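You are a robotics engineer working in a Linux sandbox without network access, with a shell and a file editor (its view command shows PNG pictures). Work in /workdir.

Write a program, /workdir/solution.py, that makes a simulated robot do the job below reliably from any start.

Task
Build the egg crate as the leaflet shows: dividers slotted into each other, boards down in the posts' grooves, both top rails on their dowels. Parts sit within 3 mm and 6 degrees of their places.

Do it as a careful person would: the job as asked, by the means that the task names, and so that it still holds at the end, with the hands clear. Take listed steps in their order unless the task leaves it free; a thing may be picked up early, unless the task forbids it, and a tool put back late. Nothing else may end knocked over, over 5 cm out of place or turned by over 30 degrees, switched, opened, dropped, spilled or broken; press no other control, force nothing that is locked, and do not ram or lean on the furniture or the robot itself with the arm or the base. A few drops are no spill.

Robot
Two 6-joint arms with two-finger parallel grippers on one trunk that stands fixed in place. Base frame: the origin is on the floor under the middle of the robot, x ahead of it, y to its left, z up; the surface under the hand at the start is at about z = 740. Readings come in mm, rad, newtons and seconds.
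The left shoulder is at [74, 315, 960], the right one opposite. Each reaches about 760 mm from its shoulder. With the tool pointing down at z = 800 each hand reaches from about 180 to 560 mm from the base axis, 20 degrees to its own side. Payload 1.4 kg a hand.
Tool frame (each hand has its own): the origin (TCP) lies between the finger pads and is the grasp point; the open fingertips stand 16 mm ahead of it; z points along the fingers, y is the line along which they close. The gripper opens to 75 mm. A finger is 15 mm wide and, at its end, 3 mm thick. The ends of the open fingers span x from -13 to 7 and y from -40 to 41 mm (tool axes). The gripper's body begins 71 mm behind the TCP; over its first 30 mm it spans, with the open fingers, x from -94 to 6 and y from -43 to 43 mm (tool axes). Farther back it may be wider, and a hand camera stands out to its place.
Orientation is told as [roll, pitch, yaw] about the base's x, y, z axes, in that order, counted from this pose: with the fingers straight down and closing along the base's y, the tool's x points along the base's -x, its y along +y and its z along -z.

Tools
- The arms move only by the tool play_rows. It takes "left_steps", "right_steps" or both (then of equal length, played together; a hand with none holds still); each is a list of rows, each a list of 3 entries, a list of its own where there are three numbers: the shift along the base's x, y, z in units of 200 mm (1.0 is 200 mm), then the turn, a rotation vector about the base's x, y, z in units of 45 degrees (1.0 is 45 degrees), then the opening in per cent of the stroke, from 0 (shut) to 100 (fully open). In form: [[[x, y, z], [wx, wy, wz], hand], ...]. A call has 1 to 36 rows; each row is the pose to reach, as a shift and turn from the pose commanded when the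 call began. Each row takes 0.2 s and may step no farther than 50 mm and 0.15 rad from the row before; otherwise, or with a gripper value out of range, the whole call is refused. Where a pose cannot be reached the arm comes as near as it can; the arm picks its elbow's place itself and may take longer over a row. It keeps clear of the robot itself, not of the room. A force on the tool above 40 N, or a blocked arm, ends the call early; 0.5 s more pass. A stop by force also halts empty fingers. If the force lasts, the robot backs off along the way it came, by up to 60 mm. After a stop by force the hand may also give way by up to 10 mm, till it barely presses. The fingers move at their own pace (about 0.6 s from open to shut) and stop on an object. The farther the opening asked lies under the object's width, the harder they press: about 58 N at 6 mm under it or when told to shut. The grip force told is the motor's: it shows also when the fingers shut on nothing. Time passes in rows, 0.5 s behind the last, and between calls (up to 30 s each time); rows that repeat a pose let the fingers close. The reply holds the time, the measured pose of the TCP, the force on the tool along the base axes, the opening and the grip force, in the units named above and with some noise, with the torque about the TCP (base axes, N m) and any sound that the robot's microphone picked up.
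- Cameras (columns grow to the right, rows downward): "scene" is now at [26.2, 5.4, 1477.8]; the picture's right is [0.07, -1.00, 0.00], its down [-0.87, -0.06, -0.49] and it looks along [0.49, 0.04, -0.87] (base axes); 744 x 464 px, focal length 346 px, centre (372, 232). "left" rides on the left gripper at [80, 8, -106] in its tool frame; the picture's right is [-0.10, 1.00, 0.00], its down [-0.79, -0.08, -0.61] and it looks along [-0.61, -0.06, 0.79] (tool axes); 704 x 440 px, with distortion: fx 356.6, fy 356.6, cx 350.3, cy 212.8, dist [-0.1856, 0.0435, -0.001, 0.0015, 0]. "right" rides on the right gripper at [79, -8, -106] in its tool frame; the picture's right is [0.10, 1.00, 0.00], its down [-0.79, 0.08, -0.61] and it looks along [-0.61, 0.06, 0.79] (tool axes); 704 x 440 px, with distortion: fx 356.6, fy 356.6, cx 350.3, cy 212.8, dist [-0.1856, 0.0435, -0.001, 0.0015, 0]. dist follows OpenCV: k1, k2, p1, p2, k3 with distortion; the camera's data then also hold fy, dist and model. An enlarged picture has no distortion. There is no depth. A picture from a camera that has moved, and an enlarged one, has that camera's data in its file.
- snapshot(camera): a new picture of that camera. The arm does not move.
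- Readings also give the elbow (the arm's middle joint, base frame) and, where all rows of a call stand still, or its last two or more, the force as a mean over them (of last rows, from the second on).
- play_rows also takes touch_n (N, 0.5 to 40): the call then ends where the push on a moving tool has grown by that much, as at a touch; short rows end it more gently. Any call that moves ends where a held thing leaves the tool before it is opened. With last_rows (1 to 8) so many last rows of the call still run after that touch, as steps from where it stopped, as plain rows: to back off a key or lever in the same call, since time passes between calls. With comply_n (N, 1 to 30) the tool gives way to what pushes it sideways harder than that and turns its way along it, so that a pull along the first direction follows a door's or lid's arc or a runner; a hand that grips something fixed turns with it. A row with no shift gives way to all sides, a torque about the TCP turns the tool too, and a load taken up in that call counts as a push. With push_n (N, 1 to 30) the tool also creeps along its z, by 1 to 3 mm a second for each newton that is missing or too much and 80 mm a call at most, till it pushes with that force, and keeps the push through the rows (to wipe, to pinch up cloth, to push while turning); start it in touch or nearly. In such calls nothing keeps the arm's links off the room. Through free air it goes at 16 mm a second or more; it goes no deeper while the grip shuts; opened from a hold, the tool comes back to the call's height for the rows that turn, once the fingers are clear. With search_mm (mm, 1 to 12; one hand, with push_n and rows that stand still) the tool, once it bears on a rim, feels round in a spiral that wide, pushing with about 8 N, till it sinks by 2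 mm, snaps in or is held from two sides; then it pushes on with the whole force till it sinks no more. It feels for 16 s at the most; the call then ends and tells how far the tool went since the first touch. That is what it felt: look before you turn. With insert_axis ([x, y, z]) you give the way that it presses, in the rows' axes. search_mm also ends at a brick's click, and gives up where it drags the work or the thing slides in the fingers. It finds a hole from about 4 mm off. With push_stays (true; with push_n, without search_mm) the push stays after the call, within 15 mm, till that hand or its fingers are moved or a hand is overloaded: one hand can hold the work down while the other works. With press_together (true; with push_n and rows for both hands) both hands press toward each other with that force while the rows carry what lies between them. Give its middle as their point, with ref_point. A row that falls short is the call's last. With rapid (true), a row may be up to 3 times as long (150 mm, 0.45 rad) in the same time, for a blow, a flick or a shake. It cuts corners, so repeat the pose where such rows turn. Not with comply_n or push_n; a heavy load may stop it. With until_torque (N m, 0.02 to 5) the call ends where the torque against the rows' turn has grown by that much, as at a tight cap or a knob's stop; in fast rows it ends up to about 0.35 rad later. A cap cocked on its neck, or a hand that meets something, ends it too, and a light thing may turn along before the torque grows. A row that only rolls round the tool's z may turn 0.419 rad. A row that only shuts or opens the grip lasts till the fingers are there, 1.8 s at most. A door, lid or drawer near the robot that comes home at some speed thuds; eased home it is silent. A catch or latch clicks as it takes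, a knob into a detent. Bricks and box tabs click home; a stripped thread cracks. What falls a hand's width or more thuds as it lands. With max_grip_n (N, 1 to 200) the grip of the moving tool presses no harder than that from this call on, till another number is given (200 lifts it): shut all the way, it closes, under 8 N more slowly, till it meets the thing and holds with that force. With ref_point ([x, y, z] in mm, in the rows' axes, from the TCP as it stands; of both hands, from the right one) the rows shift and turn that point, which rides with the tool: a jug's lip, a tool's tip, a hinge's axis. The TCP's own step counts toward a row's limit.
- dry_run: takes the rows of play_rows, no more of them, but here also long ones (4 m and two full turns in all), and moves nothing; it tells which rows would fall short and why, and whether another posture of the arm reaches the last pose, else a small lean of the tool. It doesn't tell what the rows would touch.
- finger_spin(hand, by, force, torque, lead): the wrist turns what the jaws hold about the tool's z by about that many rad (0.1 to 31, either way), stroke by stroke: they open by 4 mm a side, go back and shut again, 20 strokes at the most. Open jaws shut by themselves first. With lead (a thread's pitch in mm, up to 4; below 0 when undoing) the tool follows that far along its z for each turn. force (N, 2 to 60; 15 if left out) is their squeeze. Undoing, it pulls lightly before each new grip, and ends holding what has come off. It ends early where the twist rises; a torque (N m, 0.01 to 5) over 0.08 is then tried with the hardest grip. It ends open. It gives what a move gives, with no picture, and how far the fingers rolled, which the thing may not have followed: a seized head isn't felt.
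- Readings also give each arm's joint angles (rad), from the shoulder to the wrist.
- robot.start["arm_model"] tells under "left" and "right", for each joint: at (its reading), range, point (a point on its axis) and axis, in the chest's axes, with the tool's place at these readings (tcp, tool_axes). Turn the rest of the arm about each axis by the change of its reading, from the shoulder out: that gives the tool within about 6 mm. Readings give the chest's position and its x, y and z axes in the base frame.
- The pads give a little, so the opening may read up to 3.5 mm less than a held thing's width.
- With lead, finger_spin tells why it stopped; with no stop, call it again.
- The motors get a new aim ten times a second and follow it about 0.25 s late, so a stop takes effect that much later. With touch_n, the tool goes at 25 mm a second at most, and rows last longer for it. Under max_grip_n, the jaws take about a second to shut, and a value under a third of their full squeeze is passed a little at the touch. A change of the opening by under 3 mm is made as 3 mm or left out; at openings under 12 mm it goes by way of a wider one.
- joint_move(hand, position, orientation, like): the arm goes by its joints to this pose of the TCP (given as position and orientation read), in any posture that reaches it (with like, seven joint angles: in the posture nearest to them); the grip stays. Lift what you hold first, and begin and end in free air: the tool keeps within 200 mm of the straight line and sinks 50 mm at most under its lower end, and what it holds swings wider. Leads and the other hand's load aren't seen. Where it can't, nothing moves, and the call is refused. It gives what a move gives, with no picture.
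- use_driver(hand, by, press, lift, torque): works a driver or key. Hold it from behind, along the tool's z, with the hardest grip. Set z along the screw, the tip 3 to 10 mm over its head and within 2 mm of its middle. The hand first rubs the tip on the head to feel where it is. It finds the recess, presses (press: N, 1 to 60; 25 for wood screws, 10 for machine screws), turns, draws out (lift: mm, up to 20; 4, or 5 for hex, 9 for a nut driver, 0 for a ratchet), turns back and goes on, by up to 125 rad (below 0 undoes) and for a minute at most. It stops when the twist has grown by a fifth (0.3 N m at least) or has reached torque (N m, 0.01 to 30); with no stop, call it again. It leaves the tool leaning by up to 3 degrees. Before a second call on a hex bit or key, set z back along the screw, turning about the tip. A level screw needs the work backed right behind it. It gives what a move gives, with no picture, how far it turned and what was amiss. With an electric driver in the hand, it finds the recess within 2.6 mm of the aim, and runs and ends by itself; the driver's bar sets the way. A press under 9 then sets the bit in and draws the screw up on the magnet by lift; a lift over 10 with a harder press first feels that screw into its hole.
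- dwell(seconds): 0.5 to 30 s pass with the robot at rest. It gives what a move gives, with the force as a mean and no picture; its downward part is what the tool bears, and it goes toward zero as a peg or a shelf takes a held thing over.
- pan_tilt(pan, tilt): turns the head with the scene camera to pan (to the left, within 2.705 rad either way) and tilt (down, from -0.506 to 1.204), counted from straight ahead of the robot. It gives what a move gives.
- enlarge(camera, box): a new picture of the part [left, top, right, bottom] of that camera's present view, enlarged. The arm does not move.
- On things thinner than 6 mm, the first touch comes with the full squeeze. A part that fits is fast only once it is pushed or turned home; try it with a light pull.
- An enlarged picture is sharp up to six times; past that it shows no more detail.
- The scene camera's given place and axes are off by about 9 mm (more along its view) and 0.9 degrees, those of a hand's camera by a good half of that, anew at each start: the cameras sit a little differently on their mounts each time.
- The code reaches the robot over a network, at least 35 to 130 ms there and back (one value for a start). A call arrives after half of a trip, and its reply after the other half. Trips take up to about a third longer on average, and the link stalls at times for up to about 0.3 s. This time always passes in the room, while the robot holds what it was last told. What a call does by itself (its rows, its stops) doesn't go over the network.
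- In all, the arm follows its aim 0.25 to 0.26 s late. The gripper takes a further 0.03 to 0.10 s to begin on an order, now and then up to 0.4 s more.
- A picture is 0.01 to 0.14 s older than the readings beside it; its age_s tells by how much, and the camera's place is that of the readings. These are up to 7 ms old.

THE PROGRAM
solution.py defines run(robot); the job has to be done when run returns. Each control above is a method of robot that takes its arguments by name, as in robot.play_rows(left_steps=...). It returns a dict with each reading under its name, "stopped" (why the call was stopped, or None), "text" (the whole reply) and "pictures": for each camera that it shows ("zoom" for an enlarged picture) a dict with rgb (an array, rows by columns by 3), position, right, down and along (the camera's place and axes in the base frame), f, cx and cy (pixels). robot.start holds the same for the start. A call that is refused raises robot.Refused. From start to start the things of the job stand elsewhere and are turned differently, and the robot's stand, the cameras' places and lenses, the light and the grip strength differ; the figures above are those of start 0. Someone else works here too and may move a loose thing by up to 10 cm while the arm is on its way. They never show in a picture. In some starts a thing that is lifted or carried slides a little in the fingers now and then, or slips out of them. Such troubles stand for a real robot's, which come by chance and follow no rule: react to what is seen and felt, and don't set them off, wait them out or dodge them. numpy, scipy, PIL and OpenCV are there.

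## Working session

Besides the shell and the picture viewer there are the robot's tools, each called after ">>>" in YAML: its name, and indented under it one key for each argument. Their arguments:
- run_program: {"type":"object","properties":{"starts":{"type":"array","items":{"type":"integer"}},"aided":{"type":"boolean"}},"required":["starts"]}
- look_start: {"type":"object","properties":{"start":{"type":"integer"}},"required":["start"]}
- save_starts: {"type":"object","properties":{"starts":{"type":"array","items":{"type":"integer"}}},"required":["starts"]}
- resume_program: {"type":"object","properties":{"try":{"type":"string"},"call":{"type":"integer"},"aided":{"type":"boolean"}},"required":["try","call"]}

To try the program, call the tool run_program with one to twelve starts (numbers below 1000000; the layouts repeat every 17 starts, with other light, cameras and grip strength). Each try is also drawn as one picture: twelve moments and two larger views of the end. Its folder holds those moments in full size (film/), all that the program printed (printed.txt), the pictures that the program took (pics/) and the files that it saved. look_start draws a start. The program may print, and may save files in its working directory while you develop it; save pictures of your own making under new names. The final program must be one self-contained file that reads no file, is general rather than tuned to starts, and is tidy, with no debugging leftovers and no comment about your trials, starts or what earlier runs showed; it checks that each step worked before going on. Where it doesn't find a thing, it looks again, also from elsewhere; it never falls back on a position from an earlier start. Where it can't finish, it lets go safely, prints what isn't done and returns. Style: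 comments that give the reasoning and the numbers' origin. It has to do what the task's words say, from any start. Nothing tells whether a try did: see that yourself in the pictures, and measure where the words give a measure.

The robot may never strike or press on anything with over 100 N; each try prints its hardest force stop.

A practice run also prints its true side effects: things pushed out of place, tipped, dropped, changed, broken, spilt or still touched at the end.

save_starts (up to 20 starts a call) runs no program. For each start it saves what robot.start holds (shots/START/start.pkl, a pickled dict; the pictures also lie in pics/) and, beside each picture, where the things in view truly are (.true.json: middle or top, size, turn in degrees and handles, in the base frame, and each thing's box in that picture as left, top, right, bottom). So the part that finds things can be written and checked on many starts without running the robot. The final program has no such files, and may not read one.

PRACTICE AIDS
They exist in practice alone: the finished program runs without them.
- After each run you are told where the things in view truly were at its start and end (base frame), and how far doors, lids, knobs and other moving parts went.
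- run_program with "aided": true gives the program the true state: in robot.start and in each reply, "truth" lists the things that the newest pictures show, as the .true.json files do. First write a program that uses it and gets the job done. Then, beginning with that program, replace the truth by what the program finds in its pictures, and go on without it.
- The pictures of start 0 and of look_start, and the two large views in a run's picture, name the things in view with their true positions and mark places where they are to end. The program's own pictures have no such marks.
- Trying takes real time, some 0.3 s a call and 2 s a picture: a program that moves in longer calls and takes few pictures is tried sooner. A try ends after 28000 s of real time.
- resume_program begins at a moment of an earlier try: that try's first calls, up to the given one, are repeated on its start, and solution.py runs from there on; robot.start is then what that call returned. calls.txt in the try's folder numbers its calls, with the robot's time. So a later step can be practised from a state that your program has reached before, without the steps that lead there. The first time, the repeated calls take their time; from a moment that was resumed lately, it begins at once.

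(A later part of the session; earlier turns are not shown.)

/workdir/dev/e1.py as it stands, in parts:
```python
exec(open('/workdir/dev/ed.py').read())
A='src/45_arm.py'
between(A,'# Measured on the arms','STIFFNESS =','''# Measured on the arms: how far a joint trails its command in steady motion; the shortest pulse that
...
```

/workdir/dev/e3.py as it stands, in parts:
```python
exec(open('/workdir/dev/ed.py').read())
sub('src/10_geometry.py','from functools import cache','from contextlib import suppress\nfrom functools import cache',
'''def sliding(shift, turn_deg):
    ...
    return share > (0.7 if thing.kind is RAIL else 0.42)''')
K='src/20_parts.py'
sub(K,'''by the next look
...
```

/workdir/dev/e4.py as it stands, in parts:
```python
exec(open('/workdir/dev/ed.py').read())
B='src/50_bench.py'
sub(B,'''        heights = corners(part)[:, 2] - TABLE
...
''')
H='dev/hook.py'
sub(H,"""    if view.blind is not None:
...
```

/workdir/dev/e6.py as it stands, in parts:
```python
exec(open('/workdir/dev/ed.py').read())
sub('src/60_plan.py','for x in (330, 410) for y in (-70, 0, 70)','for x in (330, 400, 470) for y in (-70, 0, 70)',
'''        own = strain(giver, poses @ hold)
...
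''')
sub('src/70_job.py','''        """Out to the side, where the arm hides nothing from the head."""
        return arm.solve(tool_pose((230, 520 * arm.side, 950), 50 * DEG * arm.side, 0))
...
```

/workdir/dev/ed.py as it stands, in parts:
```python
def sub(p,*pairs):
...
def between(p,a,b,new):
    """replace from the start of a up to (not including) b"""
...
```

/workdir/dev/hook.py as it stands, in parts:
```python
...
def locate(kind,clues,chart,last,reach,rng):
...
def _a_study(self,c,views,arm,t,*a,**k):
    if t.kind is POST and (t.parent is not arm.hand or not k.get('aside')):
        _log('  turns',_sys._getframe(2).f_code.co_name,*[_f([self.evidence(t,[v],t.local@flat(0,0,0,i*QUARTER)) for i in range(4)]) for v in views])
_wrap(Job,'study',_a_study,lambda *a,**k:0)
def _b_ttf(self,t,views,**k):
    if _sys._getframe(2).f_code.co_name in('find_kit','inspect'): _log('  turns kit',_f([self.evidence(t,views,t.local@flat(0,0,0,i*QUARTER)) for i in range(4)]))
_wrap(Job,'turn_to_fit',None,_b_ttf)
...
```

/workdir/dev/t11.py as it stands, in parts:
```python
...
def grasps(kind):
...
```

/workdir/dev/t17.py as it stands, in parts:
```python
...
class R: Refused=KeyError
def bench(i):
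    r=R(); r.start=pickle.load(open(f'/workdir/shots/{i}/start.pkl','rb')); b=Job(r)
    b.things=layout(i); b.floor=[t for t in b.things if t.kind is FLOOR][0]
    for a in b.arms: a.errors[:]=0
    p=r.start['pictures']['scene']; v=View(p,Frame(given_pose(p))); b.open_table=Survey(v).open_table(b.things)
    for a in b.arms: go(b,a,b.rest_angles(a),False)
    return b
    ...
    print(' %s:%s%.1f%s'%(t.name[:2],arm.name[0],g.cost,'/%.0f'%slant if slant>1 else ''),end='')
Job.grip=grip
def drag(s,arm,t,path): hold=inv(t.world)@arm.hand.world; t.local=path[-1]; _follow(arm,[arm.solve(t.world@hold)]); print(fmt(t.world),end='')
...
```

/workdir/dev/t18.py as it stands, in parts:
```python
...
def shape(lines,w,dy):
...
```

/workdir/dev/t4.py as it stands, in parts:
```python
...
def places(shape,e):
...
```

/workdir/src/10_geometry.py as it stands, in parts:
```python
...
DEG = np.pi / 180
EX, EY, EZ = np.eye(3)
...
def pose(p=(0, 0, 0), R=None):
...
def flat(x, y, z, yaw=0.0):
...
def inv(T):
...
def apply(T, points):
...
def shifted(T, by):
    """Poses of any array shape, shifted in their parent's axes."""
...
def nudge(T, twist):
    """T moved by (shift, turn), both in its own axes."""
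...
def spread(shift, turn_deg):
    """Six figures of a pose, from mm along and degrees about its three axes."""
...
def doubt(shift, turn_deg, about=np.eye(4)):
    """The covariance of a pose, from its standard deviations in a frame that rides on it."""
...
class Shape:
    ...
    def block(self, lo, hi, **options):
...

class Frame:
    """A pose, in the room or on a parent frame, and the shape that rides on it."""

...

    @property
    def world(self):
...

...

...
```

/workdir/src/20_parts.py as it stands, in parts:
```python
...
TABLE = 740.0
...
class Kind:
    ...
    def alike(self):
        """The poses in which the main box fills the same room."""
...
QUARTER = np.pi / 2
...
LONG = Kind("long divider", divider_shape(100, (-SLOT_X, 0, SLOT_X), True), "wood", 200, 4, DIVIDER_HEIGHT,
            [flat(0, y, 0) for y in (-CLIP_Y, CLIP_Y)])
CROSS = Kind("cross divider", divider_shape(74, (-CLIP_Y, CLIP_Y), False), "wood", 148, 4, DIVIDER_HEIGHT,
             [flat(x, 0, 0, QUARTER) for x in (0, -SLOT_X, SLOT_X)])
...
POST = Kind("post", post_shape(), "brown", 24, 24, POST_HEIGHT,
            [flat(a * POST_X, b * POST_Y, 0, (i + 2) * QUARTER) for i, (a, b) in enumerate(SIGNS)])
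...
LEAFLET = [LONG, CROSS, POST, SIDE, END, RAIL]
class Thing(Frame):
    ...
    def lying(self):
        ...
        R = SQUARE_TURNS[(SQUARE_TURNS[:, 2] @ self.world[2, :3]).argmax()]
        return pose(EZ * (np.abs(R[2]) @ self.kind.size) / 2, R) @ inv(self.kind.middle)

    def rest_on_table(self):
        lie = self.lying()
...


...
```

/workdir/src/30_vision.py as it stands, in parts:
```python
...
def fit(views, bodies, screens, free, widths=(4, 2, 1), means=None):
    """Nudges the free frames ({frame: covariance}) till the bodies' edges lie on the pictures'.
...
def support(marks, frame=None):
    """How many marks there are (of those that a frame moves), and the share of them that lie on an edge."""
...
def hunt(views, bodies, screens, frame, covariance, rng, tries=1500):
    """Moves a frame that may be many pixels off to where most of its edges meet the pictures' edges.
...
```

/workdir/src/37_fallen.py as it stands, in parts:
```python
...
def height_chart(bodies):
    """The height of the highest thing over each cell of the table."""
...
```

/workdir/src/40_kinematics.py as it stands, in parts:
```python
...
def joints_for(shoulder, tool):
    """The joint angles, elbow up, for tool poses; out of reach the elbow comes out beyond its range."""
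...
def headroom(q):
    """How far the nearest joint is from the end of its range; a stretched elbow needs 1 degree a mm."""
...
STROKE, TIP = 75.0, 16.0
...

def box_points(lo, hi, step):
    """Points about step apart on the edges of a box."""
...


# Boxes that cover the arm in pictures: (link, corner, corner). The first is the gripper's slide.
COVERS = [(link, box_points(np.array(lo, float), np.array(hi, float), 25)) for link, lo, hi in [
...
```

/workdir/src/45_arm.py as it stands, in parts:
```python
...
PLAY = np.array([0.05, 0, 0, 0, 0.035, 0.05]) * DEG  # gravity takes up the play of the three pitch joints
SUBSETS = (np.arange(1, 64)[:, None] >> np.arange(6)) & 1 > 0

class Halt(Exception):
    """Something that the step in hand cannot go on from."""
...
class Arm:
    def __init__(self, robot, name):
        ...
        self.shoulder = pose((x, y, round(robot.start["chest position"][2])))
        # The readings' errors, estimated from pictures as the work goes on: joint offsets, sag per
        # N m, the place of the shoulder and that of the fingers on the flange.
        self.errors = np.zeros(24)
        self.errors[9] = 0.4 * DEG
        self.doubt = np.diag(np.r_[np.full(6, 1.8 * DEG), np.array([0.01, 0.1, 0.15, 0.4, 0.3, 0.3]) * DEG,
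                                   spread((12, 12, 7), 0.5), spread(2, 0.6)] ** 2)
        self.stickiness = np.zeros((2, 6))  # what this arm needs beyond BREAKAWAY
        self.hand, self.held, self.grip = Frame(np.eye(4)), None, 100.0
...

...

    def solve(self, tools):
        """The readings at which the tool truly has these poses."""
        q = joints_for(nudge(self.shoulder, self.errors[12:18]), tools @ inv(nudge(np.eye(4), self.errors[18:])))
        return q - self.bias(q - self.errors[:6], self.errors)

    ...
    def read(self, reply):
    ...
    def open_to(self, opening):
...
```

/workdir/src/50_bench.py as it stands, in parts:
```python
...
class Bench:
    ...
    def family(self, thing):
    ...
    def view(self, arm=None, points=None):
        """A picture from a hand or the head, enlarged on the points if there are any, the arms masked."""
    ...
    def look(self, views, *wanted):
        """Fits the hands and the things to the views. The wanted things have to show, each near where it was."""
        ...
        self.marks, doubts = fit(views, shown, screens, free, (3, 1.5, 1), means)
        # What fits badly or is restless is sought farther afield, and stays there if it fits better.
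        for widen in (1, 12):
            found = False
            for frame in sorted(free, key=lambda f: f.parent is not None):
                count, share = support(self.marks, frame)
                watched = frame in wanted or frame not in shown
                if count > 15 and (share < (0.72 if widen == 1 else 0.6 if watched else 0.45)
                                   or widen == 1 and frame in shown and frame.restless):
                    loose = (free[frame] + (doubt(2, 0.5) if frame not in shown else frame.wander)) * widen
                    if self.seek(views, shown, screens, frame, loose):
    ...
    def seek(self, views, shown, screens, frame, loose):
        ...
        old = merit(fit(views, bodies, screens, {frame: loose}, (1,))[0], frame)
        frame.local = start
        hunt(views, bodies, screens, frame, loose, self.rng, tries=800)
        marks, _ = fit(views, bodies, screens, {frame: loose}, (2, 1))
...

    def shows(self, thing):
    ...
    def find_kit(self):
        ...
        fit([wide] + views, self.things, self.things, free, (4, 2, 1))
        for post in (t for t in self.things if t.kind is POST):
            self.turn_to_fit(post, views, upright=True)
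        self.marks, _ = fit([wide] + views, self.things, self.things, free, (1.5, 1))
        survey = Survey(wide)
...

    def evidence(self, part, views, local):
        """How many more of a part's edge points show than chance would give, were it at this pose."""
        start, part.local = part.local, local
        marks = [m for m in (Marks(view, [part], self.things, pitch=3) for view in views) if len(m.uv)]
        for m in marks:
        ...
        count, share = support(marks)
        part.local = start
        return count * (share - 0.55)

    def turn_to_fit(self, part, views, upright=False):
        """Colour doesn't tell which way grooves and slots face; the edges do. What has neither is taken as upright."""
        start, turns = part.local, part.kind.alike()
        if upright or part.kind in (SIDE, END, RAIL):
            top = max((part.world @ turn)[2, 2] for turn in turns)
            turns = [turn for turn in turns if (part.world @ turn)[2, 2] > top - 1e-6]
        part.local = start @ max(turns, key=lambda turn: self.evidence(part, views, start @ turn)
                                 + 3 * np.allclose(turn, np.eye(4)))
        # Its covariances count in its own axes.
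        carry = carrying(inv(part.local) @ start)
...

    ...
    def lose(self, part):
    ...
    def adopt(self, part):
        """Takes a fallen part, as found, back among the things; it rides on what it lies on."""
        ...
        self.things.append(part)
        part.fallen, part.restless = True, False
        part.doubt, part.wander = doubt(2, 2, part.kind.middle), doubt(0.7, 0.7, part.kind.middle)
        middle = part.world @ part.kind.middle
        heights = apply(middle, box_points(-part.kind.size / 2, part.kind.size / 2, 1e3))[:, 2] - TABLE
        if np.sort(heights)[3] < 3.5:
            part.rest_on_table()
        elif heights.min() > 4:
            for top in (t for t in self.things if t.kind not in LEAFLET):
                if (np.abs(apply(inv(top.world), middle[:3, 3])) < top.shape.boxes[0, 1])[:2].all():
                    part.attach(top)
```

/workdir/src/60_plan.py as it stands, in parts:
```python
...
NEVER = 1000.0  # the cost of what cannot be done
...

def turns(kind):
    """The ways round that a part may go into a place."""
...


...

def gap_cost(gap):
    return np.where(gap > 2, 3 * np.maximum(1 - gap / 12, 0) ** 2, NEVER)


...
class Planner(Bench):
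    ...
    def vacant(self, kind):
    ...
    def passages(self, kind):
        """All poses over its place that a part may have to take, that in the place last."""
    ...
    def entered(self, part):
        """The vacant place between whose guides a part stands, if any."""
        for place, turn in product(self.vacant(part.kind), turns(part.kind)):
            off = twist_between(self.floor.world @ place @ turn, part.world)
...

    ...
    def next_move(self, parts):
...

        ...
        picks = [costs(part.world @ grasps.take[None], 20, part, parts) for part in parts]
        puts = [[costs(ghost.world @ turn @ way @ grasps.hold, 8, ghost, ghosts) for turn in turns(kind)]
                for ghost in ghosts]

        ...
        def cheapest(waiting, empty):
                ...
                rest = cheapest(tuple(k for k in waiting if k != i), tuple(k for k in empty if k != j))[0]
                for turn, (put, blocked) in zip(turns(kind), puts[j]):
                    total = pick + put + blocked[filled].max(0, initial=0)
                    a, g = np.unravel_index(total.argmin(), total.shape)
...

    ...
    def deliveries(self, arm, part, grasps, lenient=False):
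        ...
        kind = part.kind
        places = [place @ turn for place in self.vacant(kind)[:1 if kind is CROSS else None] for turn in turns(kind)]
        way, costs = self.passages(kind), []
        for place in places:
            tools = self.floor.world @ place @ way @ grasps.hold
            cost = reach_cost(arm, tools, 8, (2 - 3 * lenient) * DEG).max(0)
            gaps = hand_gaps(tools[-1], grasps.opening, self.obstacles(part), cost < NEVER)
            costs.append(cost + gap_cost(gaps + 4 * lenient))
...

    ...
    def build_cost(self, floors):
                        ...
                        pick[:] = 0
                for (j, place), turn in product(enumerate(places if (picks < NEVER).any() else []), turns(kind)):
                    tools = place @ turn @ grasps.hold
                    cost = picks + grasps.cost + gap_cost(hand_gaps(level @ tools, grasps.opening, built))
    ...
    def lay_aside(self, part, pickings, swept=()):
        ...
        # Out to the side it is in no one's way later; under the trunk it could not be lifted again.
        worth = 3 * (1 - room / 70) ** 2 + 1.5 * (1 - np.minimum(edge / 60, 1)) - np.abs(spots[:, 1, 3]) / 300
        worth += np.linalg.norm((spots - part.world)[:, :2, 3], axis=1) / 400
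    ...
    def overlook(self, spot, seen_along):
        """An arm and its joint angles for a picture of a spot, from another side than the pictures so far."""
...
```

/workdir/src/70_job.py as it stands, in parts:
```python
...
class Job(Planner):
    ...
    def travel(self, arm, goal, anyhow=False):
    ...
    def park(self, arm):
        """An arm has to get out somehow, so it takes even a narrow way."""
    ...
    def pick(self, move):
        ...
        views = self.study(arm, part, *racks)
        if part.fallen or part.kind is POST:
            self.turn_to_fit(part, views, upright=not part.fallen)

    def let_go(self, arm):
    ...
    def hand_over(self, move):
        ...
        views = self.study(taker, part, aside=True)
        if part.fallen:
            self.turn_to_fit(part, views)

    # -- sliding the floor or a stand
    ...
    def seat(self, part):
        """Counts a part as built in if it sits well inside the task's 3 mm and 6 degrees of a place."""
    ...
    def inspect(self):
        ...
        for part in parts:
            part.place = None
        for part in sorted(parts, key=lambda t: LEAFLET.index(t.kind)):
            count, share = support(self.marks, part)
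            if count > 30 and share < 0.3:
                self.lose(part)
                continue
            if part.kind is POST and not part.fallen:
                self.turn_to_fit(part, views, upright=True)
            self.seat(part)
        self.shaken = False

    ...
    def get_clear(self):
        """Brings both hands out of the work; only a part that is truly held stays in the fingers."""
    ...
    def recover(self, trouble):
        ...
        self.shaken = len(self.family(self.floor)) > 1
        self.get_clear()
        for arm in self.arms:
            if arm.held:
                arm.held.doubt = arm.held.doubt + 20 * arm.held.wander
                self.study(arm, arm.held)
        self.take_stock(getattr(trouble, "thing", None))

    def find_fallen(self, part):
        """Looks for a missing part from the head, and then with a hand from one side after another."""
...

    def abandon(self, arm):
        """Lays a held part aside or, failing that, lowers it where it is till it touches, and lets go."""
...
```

```bash
cd /workdir && cat > /tmp/e.py <<'E'
exec(open('/workdir/dev/ed.py').read())
A='src/45_arm.py'
sub(A,'''    def solve(self, tools):
        """The readings at which the tool truly has these poses."""
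        q = joints_for(nudge(self.shoulder, self.errors[12:18]), tools @ inv(nudge(np.eye(4), self.errors[18:])))
''','''    def true_angles(self, tools):
        return joints_for(nudge(self.shoulder, self.errors[12:18]), tools @ inv(nudge(np.eye(4), self.errors[18:])))

    def solve(self, tools):
        """The readings at which the tool truly has these poses."""
        q = self.true_angles(tools)
''',
'''        self.doubt = np.diag(np.r_[np.full(6, 1.8 * DEG), np.array([0.01, 0.1, 0.15, 0.4, 0.3, 0.3]) * DEG,
                                   spread((12, 12, 7), 0.5), spread(2, 0.6)] ** 2)
''','''        self.doubt = FIRST_DOUBT.copy()
''',
'''        # The readings' errors, estimated from pictures as the work goes on: joint offsets, sag per
        # N m, the place of the shoulder and that of the fingers on the flange.
''','',
'''SUBSETS = ''','''# The readings' errors are estimated from pictures as the work goes on: joint offsets, sag per N m,
# the place of the shoulder and that of the fingers on the flange. This is their covariance at first.
FIRST_DOUBT = np.diag(np.r_[np.full(6, 1.8 * DEG), np.array([0.01, 0.1, 0.15, 0.4, 0.3, 0.3]) * DEG,
                            spread((12, 12, 7), 0.5), spread(2, 0.6)] ** 2)
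SUBSETS = ''')
P='src/60_plan.py'
between(P,'def turns(kind):','def gap_cost(gap):','''def turns(kind, right_only=False):
    """The ways round that a part may go into a place, each with a cost.

    A post that the wrist cannot bring round from the block goes in facing another way, and is turned from there."""
    if kind is POST:
        return [(flat(0, 0, 0, i * QUARTER), 9 * (i > 0)) for i in range(1 if right_only else 4)]
    return [(np.eye(4), 0), (flat(0, 0, 0, np.pi), 0)]


def reach_cost(arm, tools, rise, spare=2 * DEG):
    """Grows as a joint nears its limit, at the tool poses or that much above them, and on the other arm's side.

    It also grows near a pose at which something has gone wrong, so that the next go is a different one."""
    room = np.minimum(*(headroom(arm.true_angles(shifted(tools, EZ * z)) - arm.errors[:6]) for z in (0, rise)))
    # Within 10 degrees of a limit the small moves of fitting may run into it.
    cost = sum(weight * np.maximum(1 - room / (zone * DEG), 0) ** 2 for weight, zone in ((2, 25), (8, 10)))
    cost += np.maximum(-arm.side * tools[..., 1, 3] / 90 - 1, 0) ** 2
    for T in arm.mishaps:
        apart_mm, apart_rad = (tools - T)[..., :2, 3], (tools - T)[..., :3, :3] / np.sqrt(2)
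        cost += 3 * np.exp(-((apart_mm / 30) ** 2).sum(-1) - ((apart_rad / (15 * DEG)) ** 2).sum((-1, -2)))
    return np.where(room > spare, cost, NEVER)


''')
sub(P,"for place, turn in product(self.vacant(part.kind), turns(part.kind)):","for place, (turn, _) in product(self.vacant(part.kind), turns(part.kind, True)):",
"8, ghost, ghosts) for turn in turns(kind)]","8, ghost, ghosts) for turn, _ in turns(kind)]",
'''                for turn, (put, blocked) in zip(turns(kind), puts[j]):
                    total = pick + put + ''','''                for (turn, extra), (put, blocked) in zip(turns(kind), puts[j]):
                    total = extra + pick + put + ''',
'''        places = [place @ turn for place in self.vacant(kind)[:1 if kind is CROSS else None] for turn in turns(kind)]
        way, costs = self.passages(kind), []
        for place in places:
            tools = self.floor.world @ place @ way @ grasps.hold
            cost = reach_cost(arm, tools, 8, (2 - 3 * lenient) * DEG).max(0)
''','''        way, places, costs = self.passages(kind), [], []
        for place, (turn, extra) in product(self.vacant(kind)[:1 if kind is CROSS else None], turns(kind)):
            places.append(place @ turn)
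            tools = self.floor.world @ place @ turn @ way @ grasps.hold
            cost = extra + reach_cost(arm, tools, 8, (1 if lenient else 3) * DEG).max(0)
''',
"for (j, place), turn in product(enumerate(places if (picks < NEVER).any() else []), turns(kind)):","for (j, place), (turn, _) in product(enumerate(places * (picks < NEVER).any()), turns(kind, True)):",
"1.5 * (1 - np.minimum(edge / 60, 1)) - np.abs(spots[:, 1, 3]) / 300","3 * (1 - np.minimum(edge / 90, 1)) - np.abs(spots[:, 1, 3]) / 500")
sub(P,"enumerate(places * (picks < NEVER).any())","enumerate(places if (picks < NEVER).any() else []),\n                                                    ")
s=open(P).read().replace("else []),\n                                                    , turns(kind, True)):","else []),\n                                                     turns(kind, True)):"); open(P,'w').write(s)
sub('src/20_parts.py','''        return pose(EZ * (np.abs(R[2]) @ self.kind.size) / 2, R) @ inv(self.kind.middle)
''','''        middle = R @ self.kind.middle[:3, 3]
        return pose((-middle[0], -middle[1], -(self.shape.boxes @ R[2]).min()), R)
''')
B='src/50_bench.py'
sub(B,'''        # What fits badly or is restless is sought farther afield, and stays there if it fits better.
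        for widen in (1, 12):
            found = False
            for frame in sorted(free, key=lambda f: f.parent is not None):
                count, share = support(self.marks, frame)
                watched = frame in wanted or frame not in shown
                if count > 15 and (share < (0.72 if widen == 1 else 0.6 if watched else 0.45)
                                   or widen == 1 and frame in shown and frame.restless):
''','''        # What fits badly or is restless is sought farther afield, and stays there if it fits better.
        # A big miss is never put down to a hand: it is far more likely that a thing has moved.
        for widen in (1, 12):
            found = False
            for frame in sorted((f for f in free if widen == 1 or f in shown), key=lambda f: f.parent is not None):
                count, share = support(self.marks, frame)
                if count > 15 and (share < (0.72 if widen == 1 else 0.6 if frame in wanted else 0.45)
                                   or widen == 1 and frame in shown and frame.restless):
''',
'''        for post in (t for t in self.things if t.kind is POST):
            self.turn_to_fit(post, views, upright=True)
''','''        # The block looks the same either way round, but its posts' grooves don't.
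        block, *posts = self.family(tops[3])
        block.local = block.local @ max((turn for turn, _ in turns(LONG)), key=lambda turn: sum(
            self.evidence(block, views, block.local @ turn, post) for post in posts))
        for post in posts:
            self.turn_to_fit(post, views, upright=True)
''',
'''    def evidence(self, part, views, local):
        """How many more of a part's edge points show than chance would give, were it at this pose."""
        start, part.local = part.local, local
''','''    def evidence(self, frame, views, local, part):
        """How many more of a part's edge points show than chance would give, were a frame at this pose."""
        start, frame.local = frame.local, local
''',
'''        part.local = start
        return count * (share - 0.55)''','''        frame.local = start
        return count * (share - 0.55)''',
'''        part.local = start @ max(turns, key=lambda turn: self.evidence(part, views, start @ turn)
                                 + 3 * np.allclose(turn, np.eye(4)))
''','''        # From one side a post shows only one groove, and chance then favours a wrong turn by up to 12 points.
        trust = 3 if part.fallen else 22
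        part.local = start @ max(turns, key=lambda turn: self.evidence(part, views, start @ turn, part)
                                 + trust * np.allclose(turn, np.eye(4)))
''',
'''        block.local = block.local @ max((turn for turn, _ in turns(LONG)), key=lambda turn: sum(
            self.evidence(block, views, block.local @ turn, post) for post in posts))
''','''        block.local = max((block.local, block.local @ flat(0, 0, 0, np.pi)),
                          key=lambda local: sum(self.evidence(block, views, local, post) for post in posts))
''',
'''        part.fallen, part.restless = True, False
''','''        part.restless = False
''',
'''        part.place = None
        self.things.remove(part)''','''        part.place, part.fallen = None, True
        self.things.remove(part)''',
'''        middle = part.world @ part.kind.middle
        heights = apply(middle, box_points(-part.kind.size / 2, part.kind.size / 2, 1e3))[:, 2] - TABLE
        if np.sort(heights)[3] < 3.5:
            part.rest_on_table()
        elif heights.min() > 4:
            for top in (t for t in self.things if t.kind not in LEAFLET):
                if (np.abs(apply(inv(top.world), middle[:3, 3])) < top.shape.boxes[0, 1])[:2].all():
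''','''        if part.over_table()[3] < 3.5:
            part.rest_on_table()
        elif part.over_table()[0] > 4:
            middle = (part.world @ part.kind.middle)[:3, 3]
            for top in (t for t in self.things if t.kind not in LEAFLET):
                if (np.abs(apply(inv(top.world), middle)) < top.shape.boxes[0, 1])[:2].all():
''')
s=open(B).read().replace("start, turns = part.local, part.kind.alike()","start, ways = part.local, part.kind.alike()").replace("for turn in turns)\n            turns = [turn for turn in turns if","for turn in ways)\n            ways = [turn for turn in ways if").replace("start @ max(turns, key","start @ max(ways, key"); open(B,'w').write(s)
sub('src/20_parts.py','''    def rest_on_table(self):''','''    def over_table(self):
        """The heights of its main box's corners, the lowest first."""
        box = box_points(-self.kind.size / 2, self.kind.size / 2, 1e3)
        return np.sort(apply(self.world @ self.kind.middle, box)[:, 2]) - TABLE

    def rest_on_table(self):''')
J='src/70_job.py'
sub(J,'''        if part.fallen or part.kind is POST:
            self.turn_to_fit(part, views, upright=not part.fallen)
''','''        if part.fallen:
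            self.turn_to_fit(part, views)
''',
'''                self.lose(part)
                continue
            if part.kind is POST and not part.fallen:
                self.turn_to_fit(part, views, upright=True)
            self.seat(part)
''','''                self.lose(part)
            else:
                self.seat(part)
''',
'''        self.get_clear()
        for arm in self.arms:
            if arm.held:
''','''        self.get_clear()
        for arm in self.arms:
            # A wrong fit may have spoilt the estimate of the arm's errors, so it is trusted less.
            arm.doubt += FIRST_DOUBT / 20
            if arm.held:
''')
between(J,'    def find_fallen(self, part):','    def abandon(self, arm):','''    def bears_out(self, part, views, loose, least):
        """Fits a missing part's edges, and tells whether so large a share of them shows."""
        screens = self.things + [part, self.trunk]
        self.turn_to_fit(part, views)
        hunt(views, [part], screens, part, loose, self.rng)
        count, share = support(fit(views, [part], screens, {part: loose}, (2, 1))[0])
        return count > 40 and share > least

    def find_fallen(self, part):
        """Looks for a missing part from the head, and then with a hand from one side after another."""
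        kind, last, chart = part.kind, part.world, height_chart(self.things)
        for arm in self.arms:
            self.park(arm)
        clues = [self.clues(self.view(), kind)]
        for reach in (80, 80, 160, 300):
            spot = (locate(kind, clues, chart, last, reach, self.rng)[0] @ kind.middle)[:3, 3]
            views = [self.view(None, spot + box_points(np.full(3, -110), np.full(3, 110), 1e3) * (1, 1, 0.3))]
            clues.append(self.clues(views[0], kind))
            part.local, score = locate(kind, [clues[0], clues[-1]], chart, last, reach, self.rng)
            # On the open table one view is enough, and a hand would see nothing there to tell its own place by.
            if score > 1 and part.over_table()[3] < 9:
                part.rest_on_table()
                if self.bears_out(part, views, part.doubt, 0.65):
                    break
            arm, goal = self.overlook(spot, [c.view.camera.world[:3, 2] for c in clues])
            arm.open_to(STROKE)
            self.travel(arm, goal)
            views.append(self.view(arm))
            with suppress(Changed):
                self.look(views[::-1])
            views[1].camera = Frame(arm.camera.world)
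            clues.append(self.clues(views[1], kind))
            part.local, score = locate(kind, clues[1:], chart, last, reach, self.rng)
            if score > 0.5 and self.bears_out(part, views, doubt(1.5, 1.5, kind.middle), 0.5):
                break
            self.park(arm)
        else:
            part.local = last
            raise Halt(f"the {part.name} could not be found")
        self.adopt(part)
        self.seat(part)

''')
# box_points is wanted by the parts now
K='src/40_kinematics.py'
s=open(K).read(); i=s.index('def box_points'); j=s.index('# Boxes that cover the arm'); fn=s[i:j]; open(K,'w').write(s[:i]+s[j:])
sub('src/10_geometry.py','class Frame:',fn+'class Frame:')
sub('dev/hook.py',"self.evidence(t,[v],t.local@flat(0,0,0,i*QUARTER))","self.evidence(t,[v],t.local@flat(0,0,0,i*QUARTER),t)","self.evidence(t,views,t.local@flat(0,0,0,i*QUARTER))","self.evidence(t,views,t.local@flat(0,0,0,i*QUARTER),t)",
"if t.kind is POST and (t.parent is not arm.hand or not k.get('aside')):","if t.kind is POST and t.parent is self.floor and k.get('aside'):")
E
python3 /tmp/e.py && grep -n "def hunt" -A24 src/30_vision.py && dev/build.sh && export OMP_NUM_THREADS=1 && sed -i 's/^    for a in b.arms: a.errors\[:\]=0/    for a in b.arms: a.errors[:]=0; a.errors[12]=float(__import__("os").environ.get("SH",0))/' dev/t17.py && sed -i 's/^Job.grip=grip/Job.grip=grip\n_ins=Job.insert\ndef ins(s,arm,part,place): _ins(s,arm,part,place); print("e%d"%(arm.q[2]\/DEG) if arm.q[2]<-30*DEG else "",end="")\nJob.insert=ins/' dev/t17.py && export SH=-12 && (python3 dev/t17.py 0 1 2 3 4 5 6 7 8 > /tmp/a.txt 2>&1 & python3 dev/t17.py 9 10 11 12 13 14 15 16 > /tmp/b.txt 2>&1; wait; cat /tmp/a.txt /tmp/b.txt)
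```

```text
249:def hunt(views, bodies, screens, frame, covariance, rng, tries=1500):
250-    """Moves a frame that may be many pixels off to where most of its edges meet the pictures' edges.
251-
252-    Draws poses from the covariance, then ever closer round the best ones."""
253-    sets = []
254-    for view in views:
255-        m = Marks(view, bodies, screens, pitch=10)
256-        m.keep(m.moved_by(frame) != 0)
257-        m.keep(rng.permutation(len(m.uv))[:300])
258-        if len(m.uv):
259-            way = np.round(np.arctan2(m.normal[:, 1], m.normal[:, 0]) * 8 / np.pi).astype(int) % 8
260-            sets.append((view, apply(inv(frame.world), m.points), way, inv(view.camera.world) @ frame.world))
261-    if not sets:
262-        return
263-    root = np.linalg.cholesky(covariance + 1e-12 * np.eye(6))
264-
265-    def shown(view, points, to_camera, draws):
266-        twists = draws @ root.T
267-        R, t = Rotation.from_rotvec(twists[:, 3:]).as_matrix(), twists[:, None, :3]
268-        moved = (points - t) @ R if view.camera.rides_on(frame) else points @ R.transpose(0, 2, 1) + t
269-        return view.pixels(apply(to_camera, moved).astype(np.float32))
270-
271-    # How many pixels one standard deviation makes sets the first blur.
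272-    probe = np.r_[np.zeros((1, 6)), np.eye(6)]
273-    sway = max(np.sqrt(((uv[1:] - uv[0]) ** 2).sum((0, 2)).mean())
2676 solution.py
0 to:r1.0 fl:r0.5(460,0,150) lo:l0.6 lo:l0.6 cr:r0.5 cr:r0.5 cr:r0.3 po:l1.3 po:l1.3 po:l1.6 po:l0.8 si:l0.8 si:l0.8 en:r2.0/3 to:r1.1 lo:r0.0(432,-290,-81) en:r1.0 to:r1.0 to:r0.3 lo:r0.0(512,-250,-81) left 0 t 21.8
1 fl:l0.0(400,100,149) lo:l0.3 lo:l0.3 cr:r0.8 cr:r0.8 cr:r0.5 po:l1.6 po:l0.8 po:l1.0 po:l1.3 si:l0.3 si:l0.3 en:r1.3 en:r3.3/3 to:r1.0 to:r0.6 left 0 t 13.1
2 lo:l1.3 lo:l1.0 to:r1.0 lo:r0.5(452,-229,-57)  HALT no cross divider is in reach
 left 5 t 8.6
3 to:r0.9 fl:l0.3(420,20,-45) lo:l0.4 lo:l0.4 cr:r0.5 cr:r0.3 cr:r0.3 po:l1.0 po:l0.8 po:l0.5 po:l1.0 si:l0.6 si:l0.6 en:r0.8 en:r3.0/3 to:r0.3 to:r0.5 left 0 t 15.6
4 fl:r0.0(340,0,0) lo:l0.3 lo:l0.3 cr:r0.3 cr:r0.1 cr:r0.3 po:l0.1 po:l0.5 po:l1.6 po:l1.0 si:l0.6 si:l0.3 en:r0.0 en:r0.8 to:r0.0 to:r0.3 left 0 t 13.7
5 to:l1.2 fl:l0.3(380,0,105) lo:l0.4 lo:l0.3 cr:r0.3 cr:r0.1 cr:r0.3 po:l0.3 po:l0.8 po:l1.3 po:l0.5 si:l0.8 si:l0.3 en:r1.9/3 to:r0.9 lo:r0.0(407,-262,-83) en:r0.5 to:r0.0 to:l0.3 lo:r0.0(507,-242,-83) left 0 t 20.4
6 to:l1.0 to:r0.9 fl:l0.1(360,0,-90) lo:l0.3 lo:l0.3 cr:r0.3 cr:r2.3/3 to:r0.9 lo:r0.9(402,-261,-73) cr:r0.1 po:l1.0 po:l0.3 po:l0.1 po:l0.5 si:l0.3 si:l0.8 en:r1.0 en:r0.0 to:l0.1 to:r0.0 lo:r0.9(602,-201,-73) left 0 t 23.2
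7 fl:l0.0(340,20,-179) lo:l0.3 lo:l0.3 cr:r0.3 cr:r0.3 cr:r0.1 po:l0.1 po:l0.1 po:l0.8 po:l0.0 si:l0.3 si:l0.6 en:r0.8 en:r0.0 to:r0.5 to:r3.8/14 left 0 t 14.9
8 to:r1.2 fl:l0.0(400,20,-29) lo:l0.3 lo:l0.3 cr:r0.5 cr:r0.3 cr:r0.3 po:l0.8 po:l0.3 po:l0.5 po:l1.0 si:l0.6 si:l0.4 en:r2.0/3 to:r0.9 lo:r0.0(408,-319,-90) en:r0.8 to:r0.1 to:r0.5 lo:r0.0(508,-319,-90) left 0 t 21.7
9 to:l1.0 to:r1.0 fl:l0.0(380,60,149) lo:l0.3 lo:l0.3 cr:r0.5 cr:r0.3 cr:r0.3 po:l0.5 po:l0.5 po:l0.5 po:l0.5 si:l0.3 si:l0.4 en:r0.8 en:r0.3 to:r0.5 to:l0.1 left 0 t 22.8
10 to:r0.9 to:r1.0 fl:l0.3(400,0,135) lo:l0.4 lo:l0.4 cr:r0.3 cr:r0.3 cr:r0.3 po:l1.0 po:l1.3 po:l1.3 po:l0.8 si:l0.6 si:l0.4 en:r2.3/3 lo:r0.0(403,-263,-93) en:r0.5 to:r0.3 to:r0.3 lo:r0.0(523,-243,-93) left 0 t 20.8
11 to:r0.9 fl:r0.0(360,0,90) lo:l0.3 lo:l0.3 cr:r0.5 cr:r0.3 cr:r3.0/3 po:l0.0 po:l0.3 po:l1.0 po:l0.1 si:l0.8 si:l0.3 to:r0.9 lo:r0.6(411,-277,-71) en:r0.0 en:r0.8 to:r0.0 to:r0.8 lo:r0.6(591,-317,-71) left 0 t 18.7
12 fl:l0.1(420,40,150) lo:l0.3 lo:l0.3 cr:r0.5 cr:r0.5 cr:r0.3 po:l1.0 po:l1.6 po:l1.0 po:l0.5 si:l0.4 si:l0.6 to:r0.9 to:r0.9 lo:r0.5(404,-252,-78) en:r1.0 en:r0.5 to:r0.8 to:r0.3 lo:r0.5(524,-192,-78) left 0 t 20.3
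13 fl:l0.0(440,40,149) lo:l0.4 lo:l0.4 cr:r0.5 cr:r0.5 cr:r0.3 po:l0.8 po:l0.5 po:l1.0 po:l1.0 si:l0.6 si:l0.6 en:r2.3/3 to:r0.9 lo:r0.0(400,-241,-83) en:r1.0 to:r0.3 to:r5.0/14 lo:r0.0(500,-221,-83) left 0 t 18.8
14 fl:l0.0(380,20,-45) lo:l0.3 lo:l0.3 cr:r0.3 cr:r0.3 to:r0.9 lo:r0.9(412,-264,-85) cr:r0.3 po:l0.8 po:l0.5 po:l0.5 po:l0.8 si:l0.4 si:l0.4 en:r0.3 en:r0.3 to:r0.3 to:r0.3 lo:r0.9(572,-204,-85) left 0 t 19.1
15 fl:l0.1(340,20,0) lo:l0.3 lo:l0.3 cr:r0.3 cr:r0.1 cr:r0.3 po:l0.8 po:l0.3 po:l0.8 po:l0.1 si:l0.6 si:l0.3 en:r0.1 en:r1.0 to:r3.8/14 to:r0.5 left 0 t 14.3
16 fl:l0.1(420,20,135) lo:l0.4 lo:l0.4 cr:r0.5 cr:r0.5 cr:r0.3 po:l1.0 po:l1.0 po:l1.6 po:l0.5 si:l0.6 si:l0.4 en:r1.3 en:r3.3/3 to:r0.5 to:r0.3 left 0 t 13.0
```

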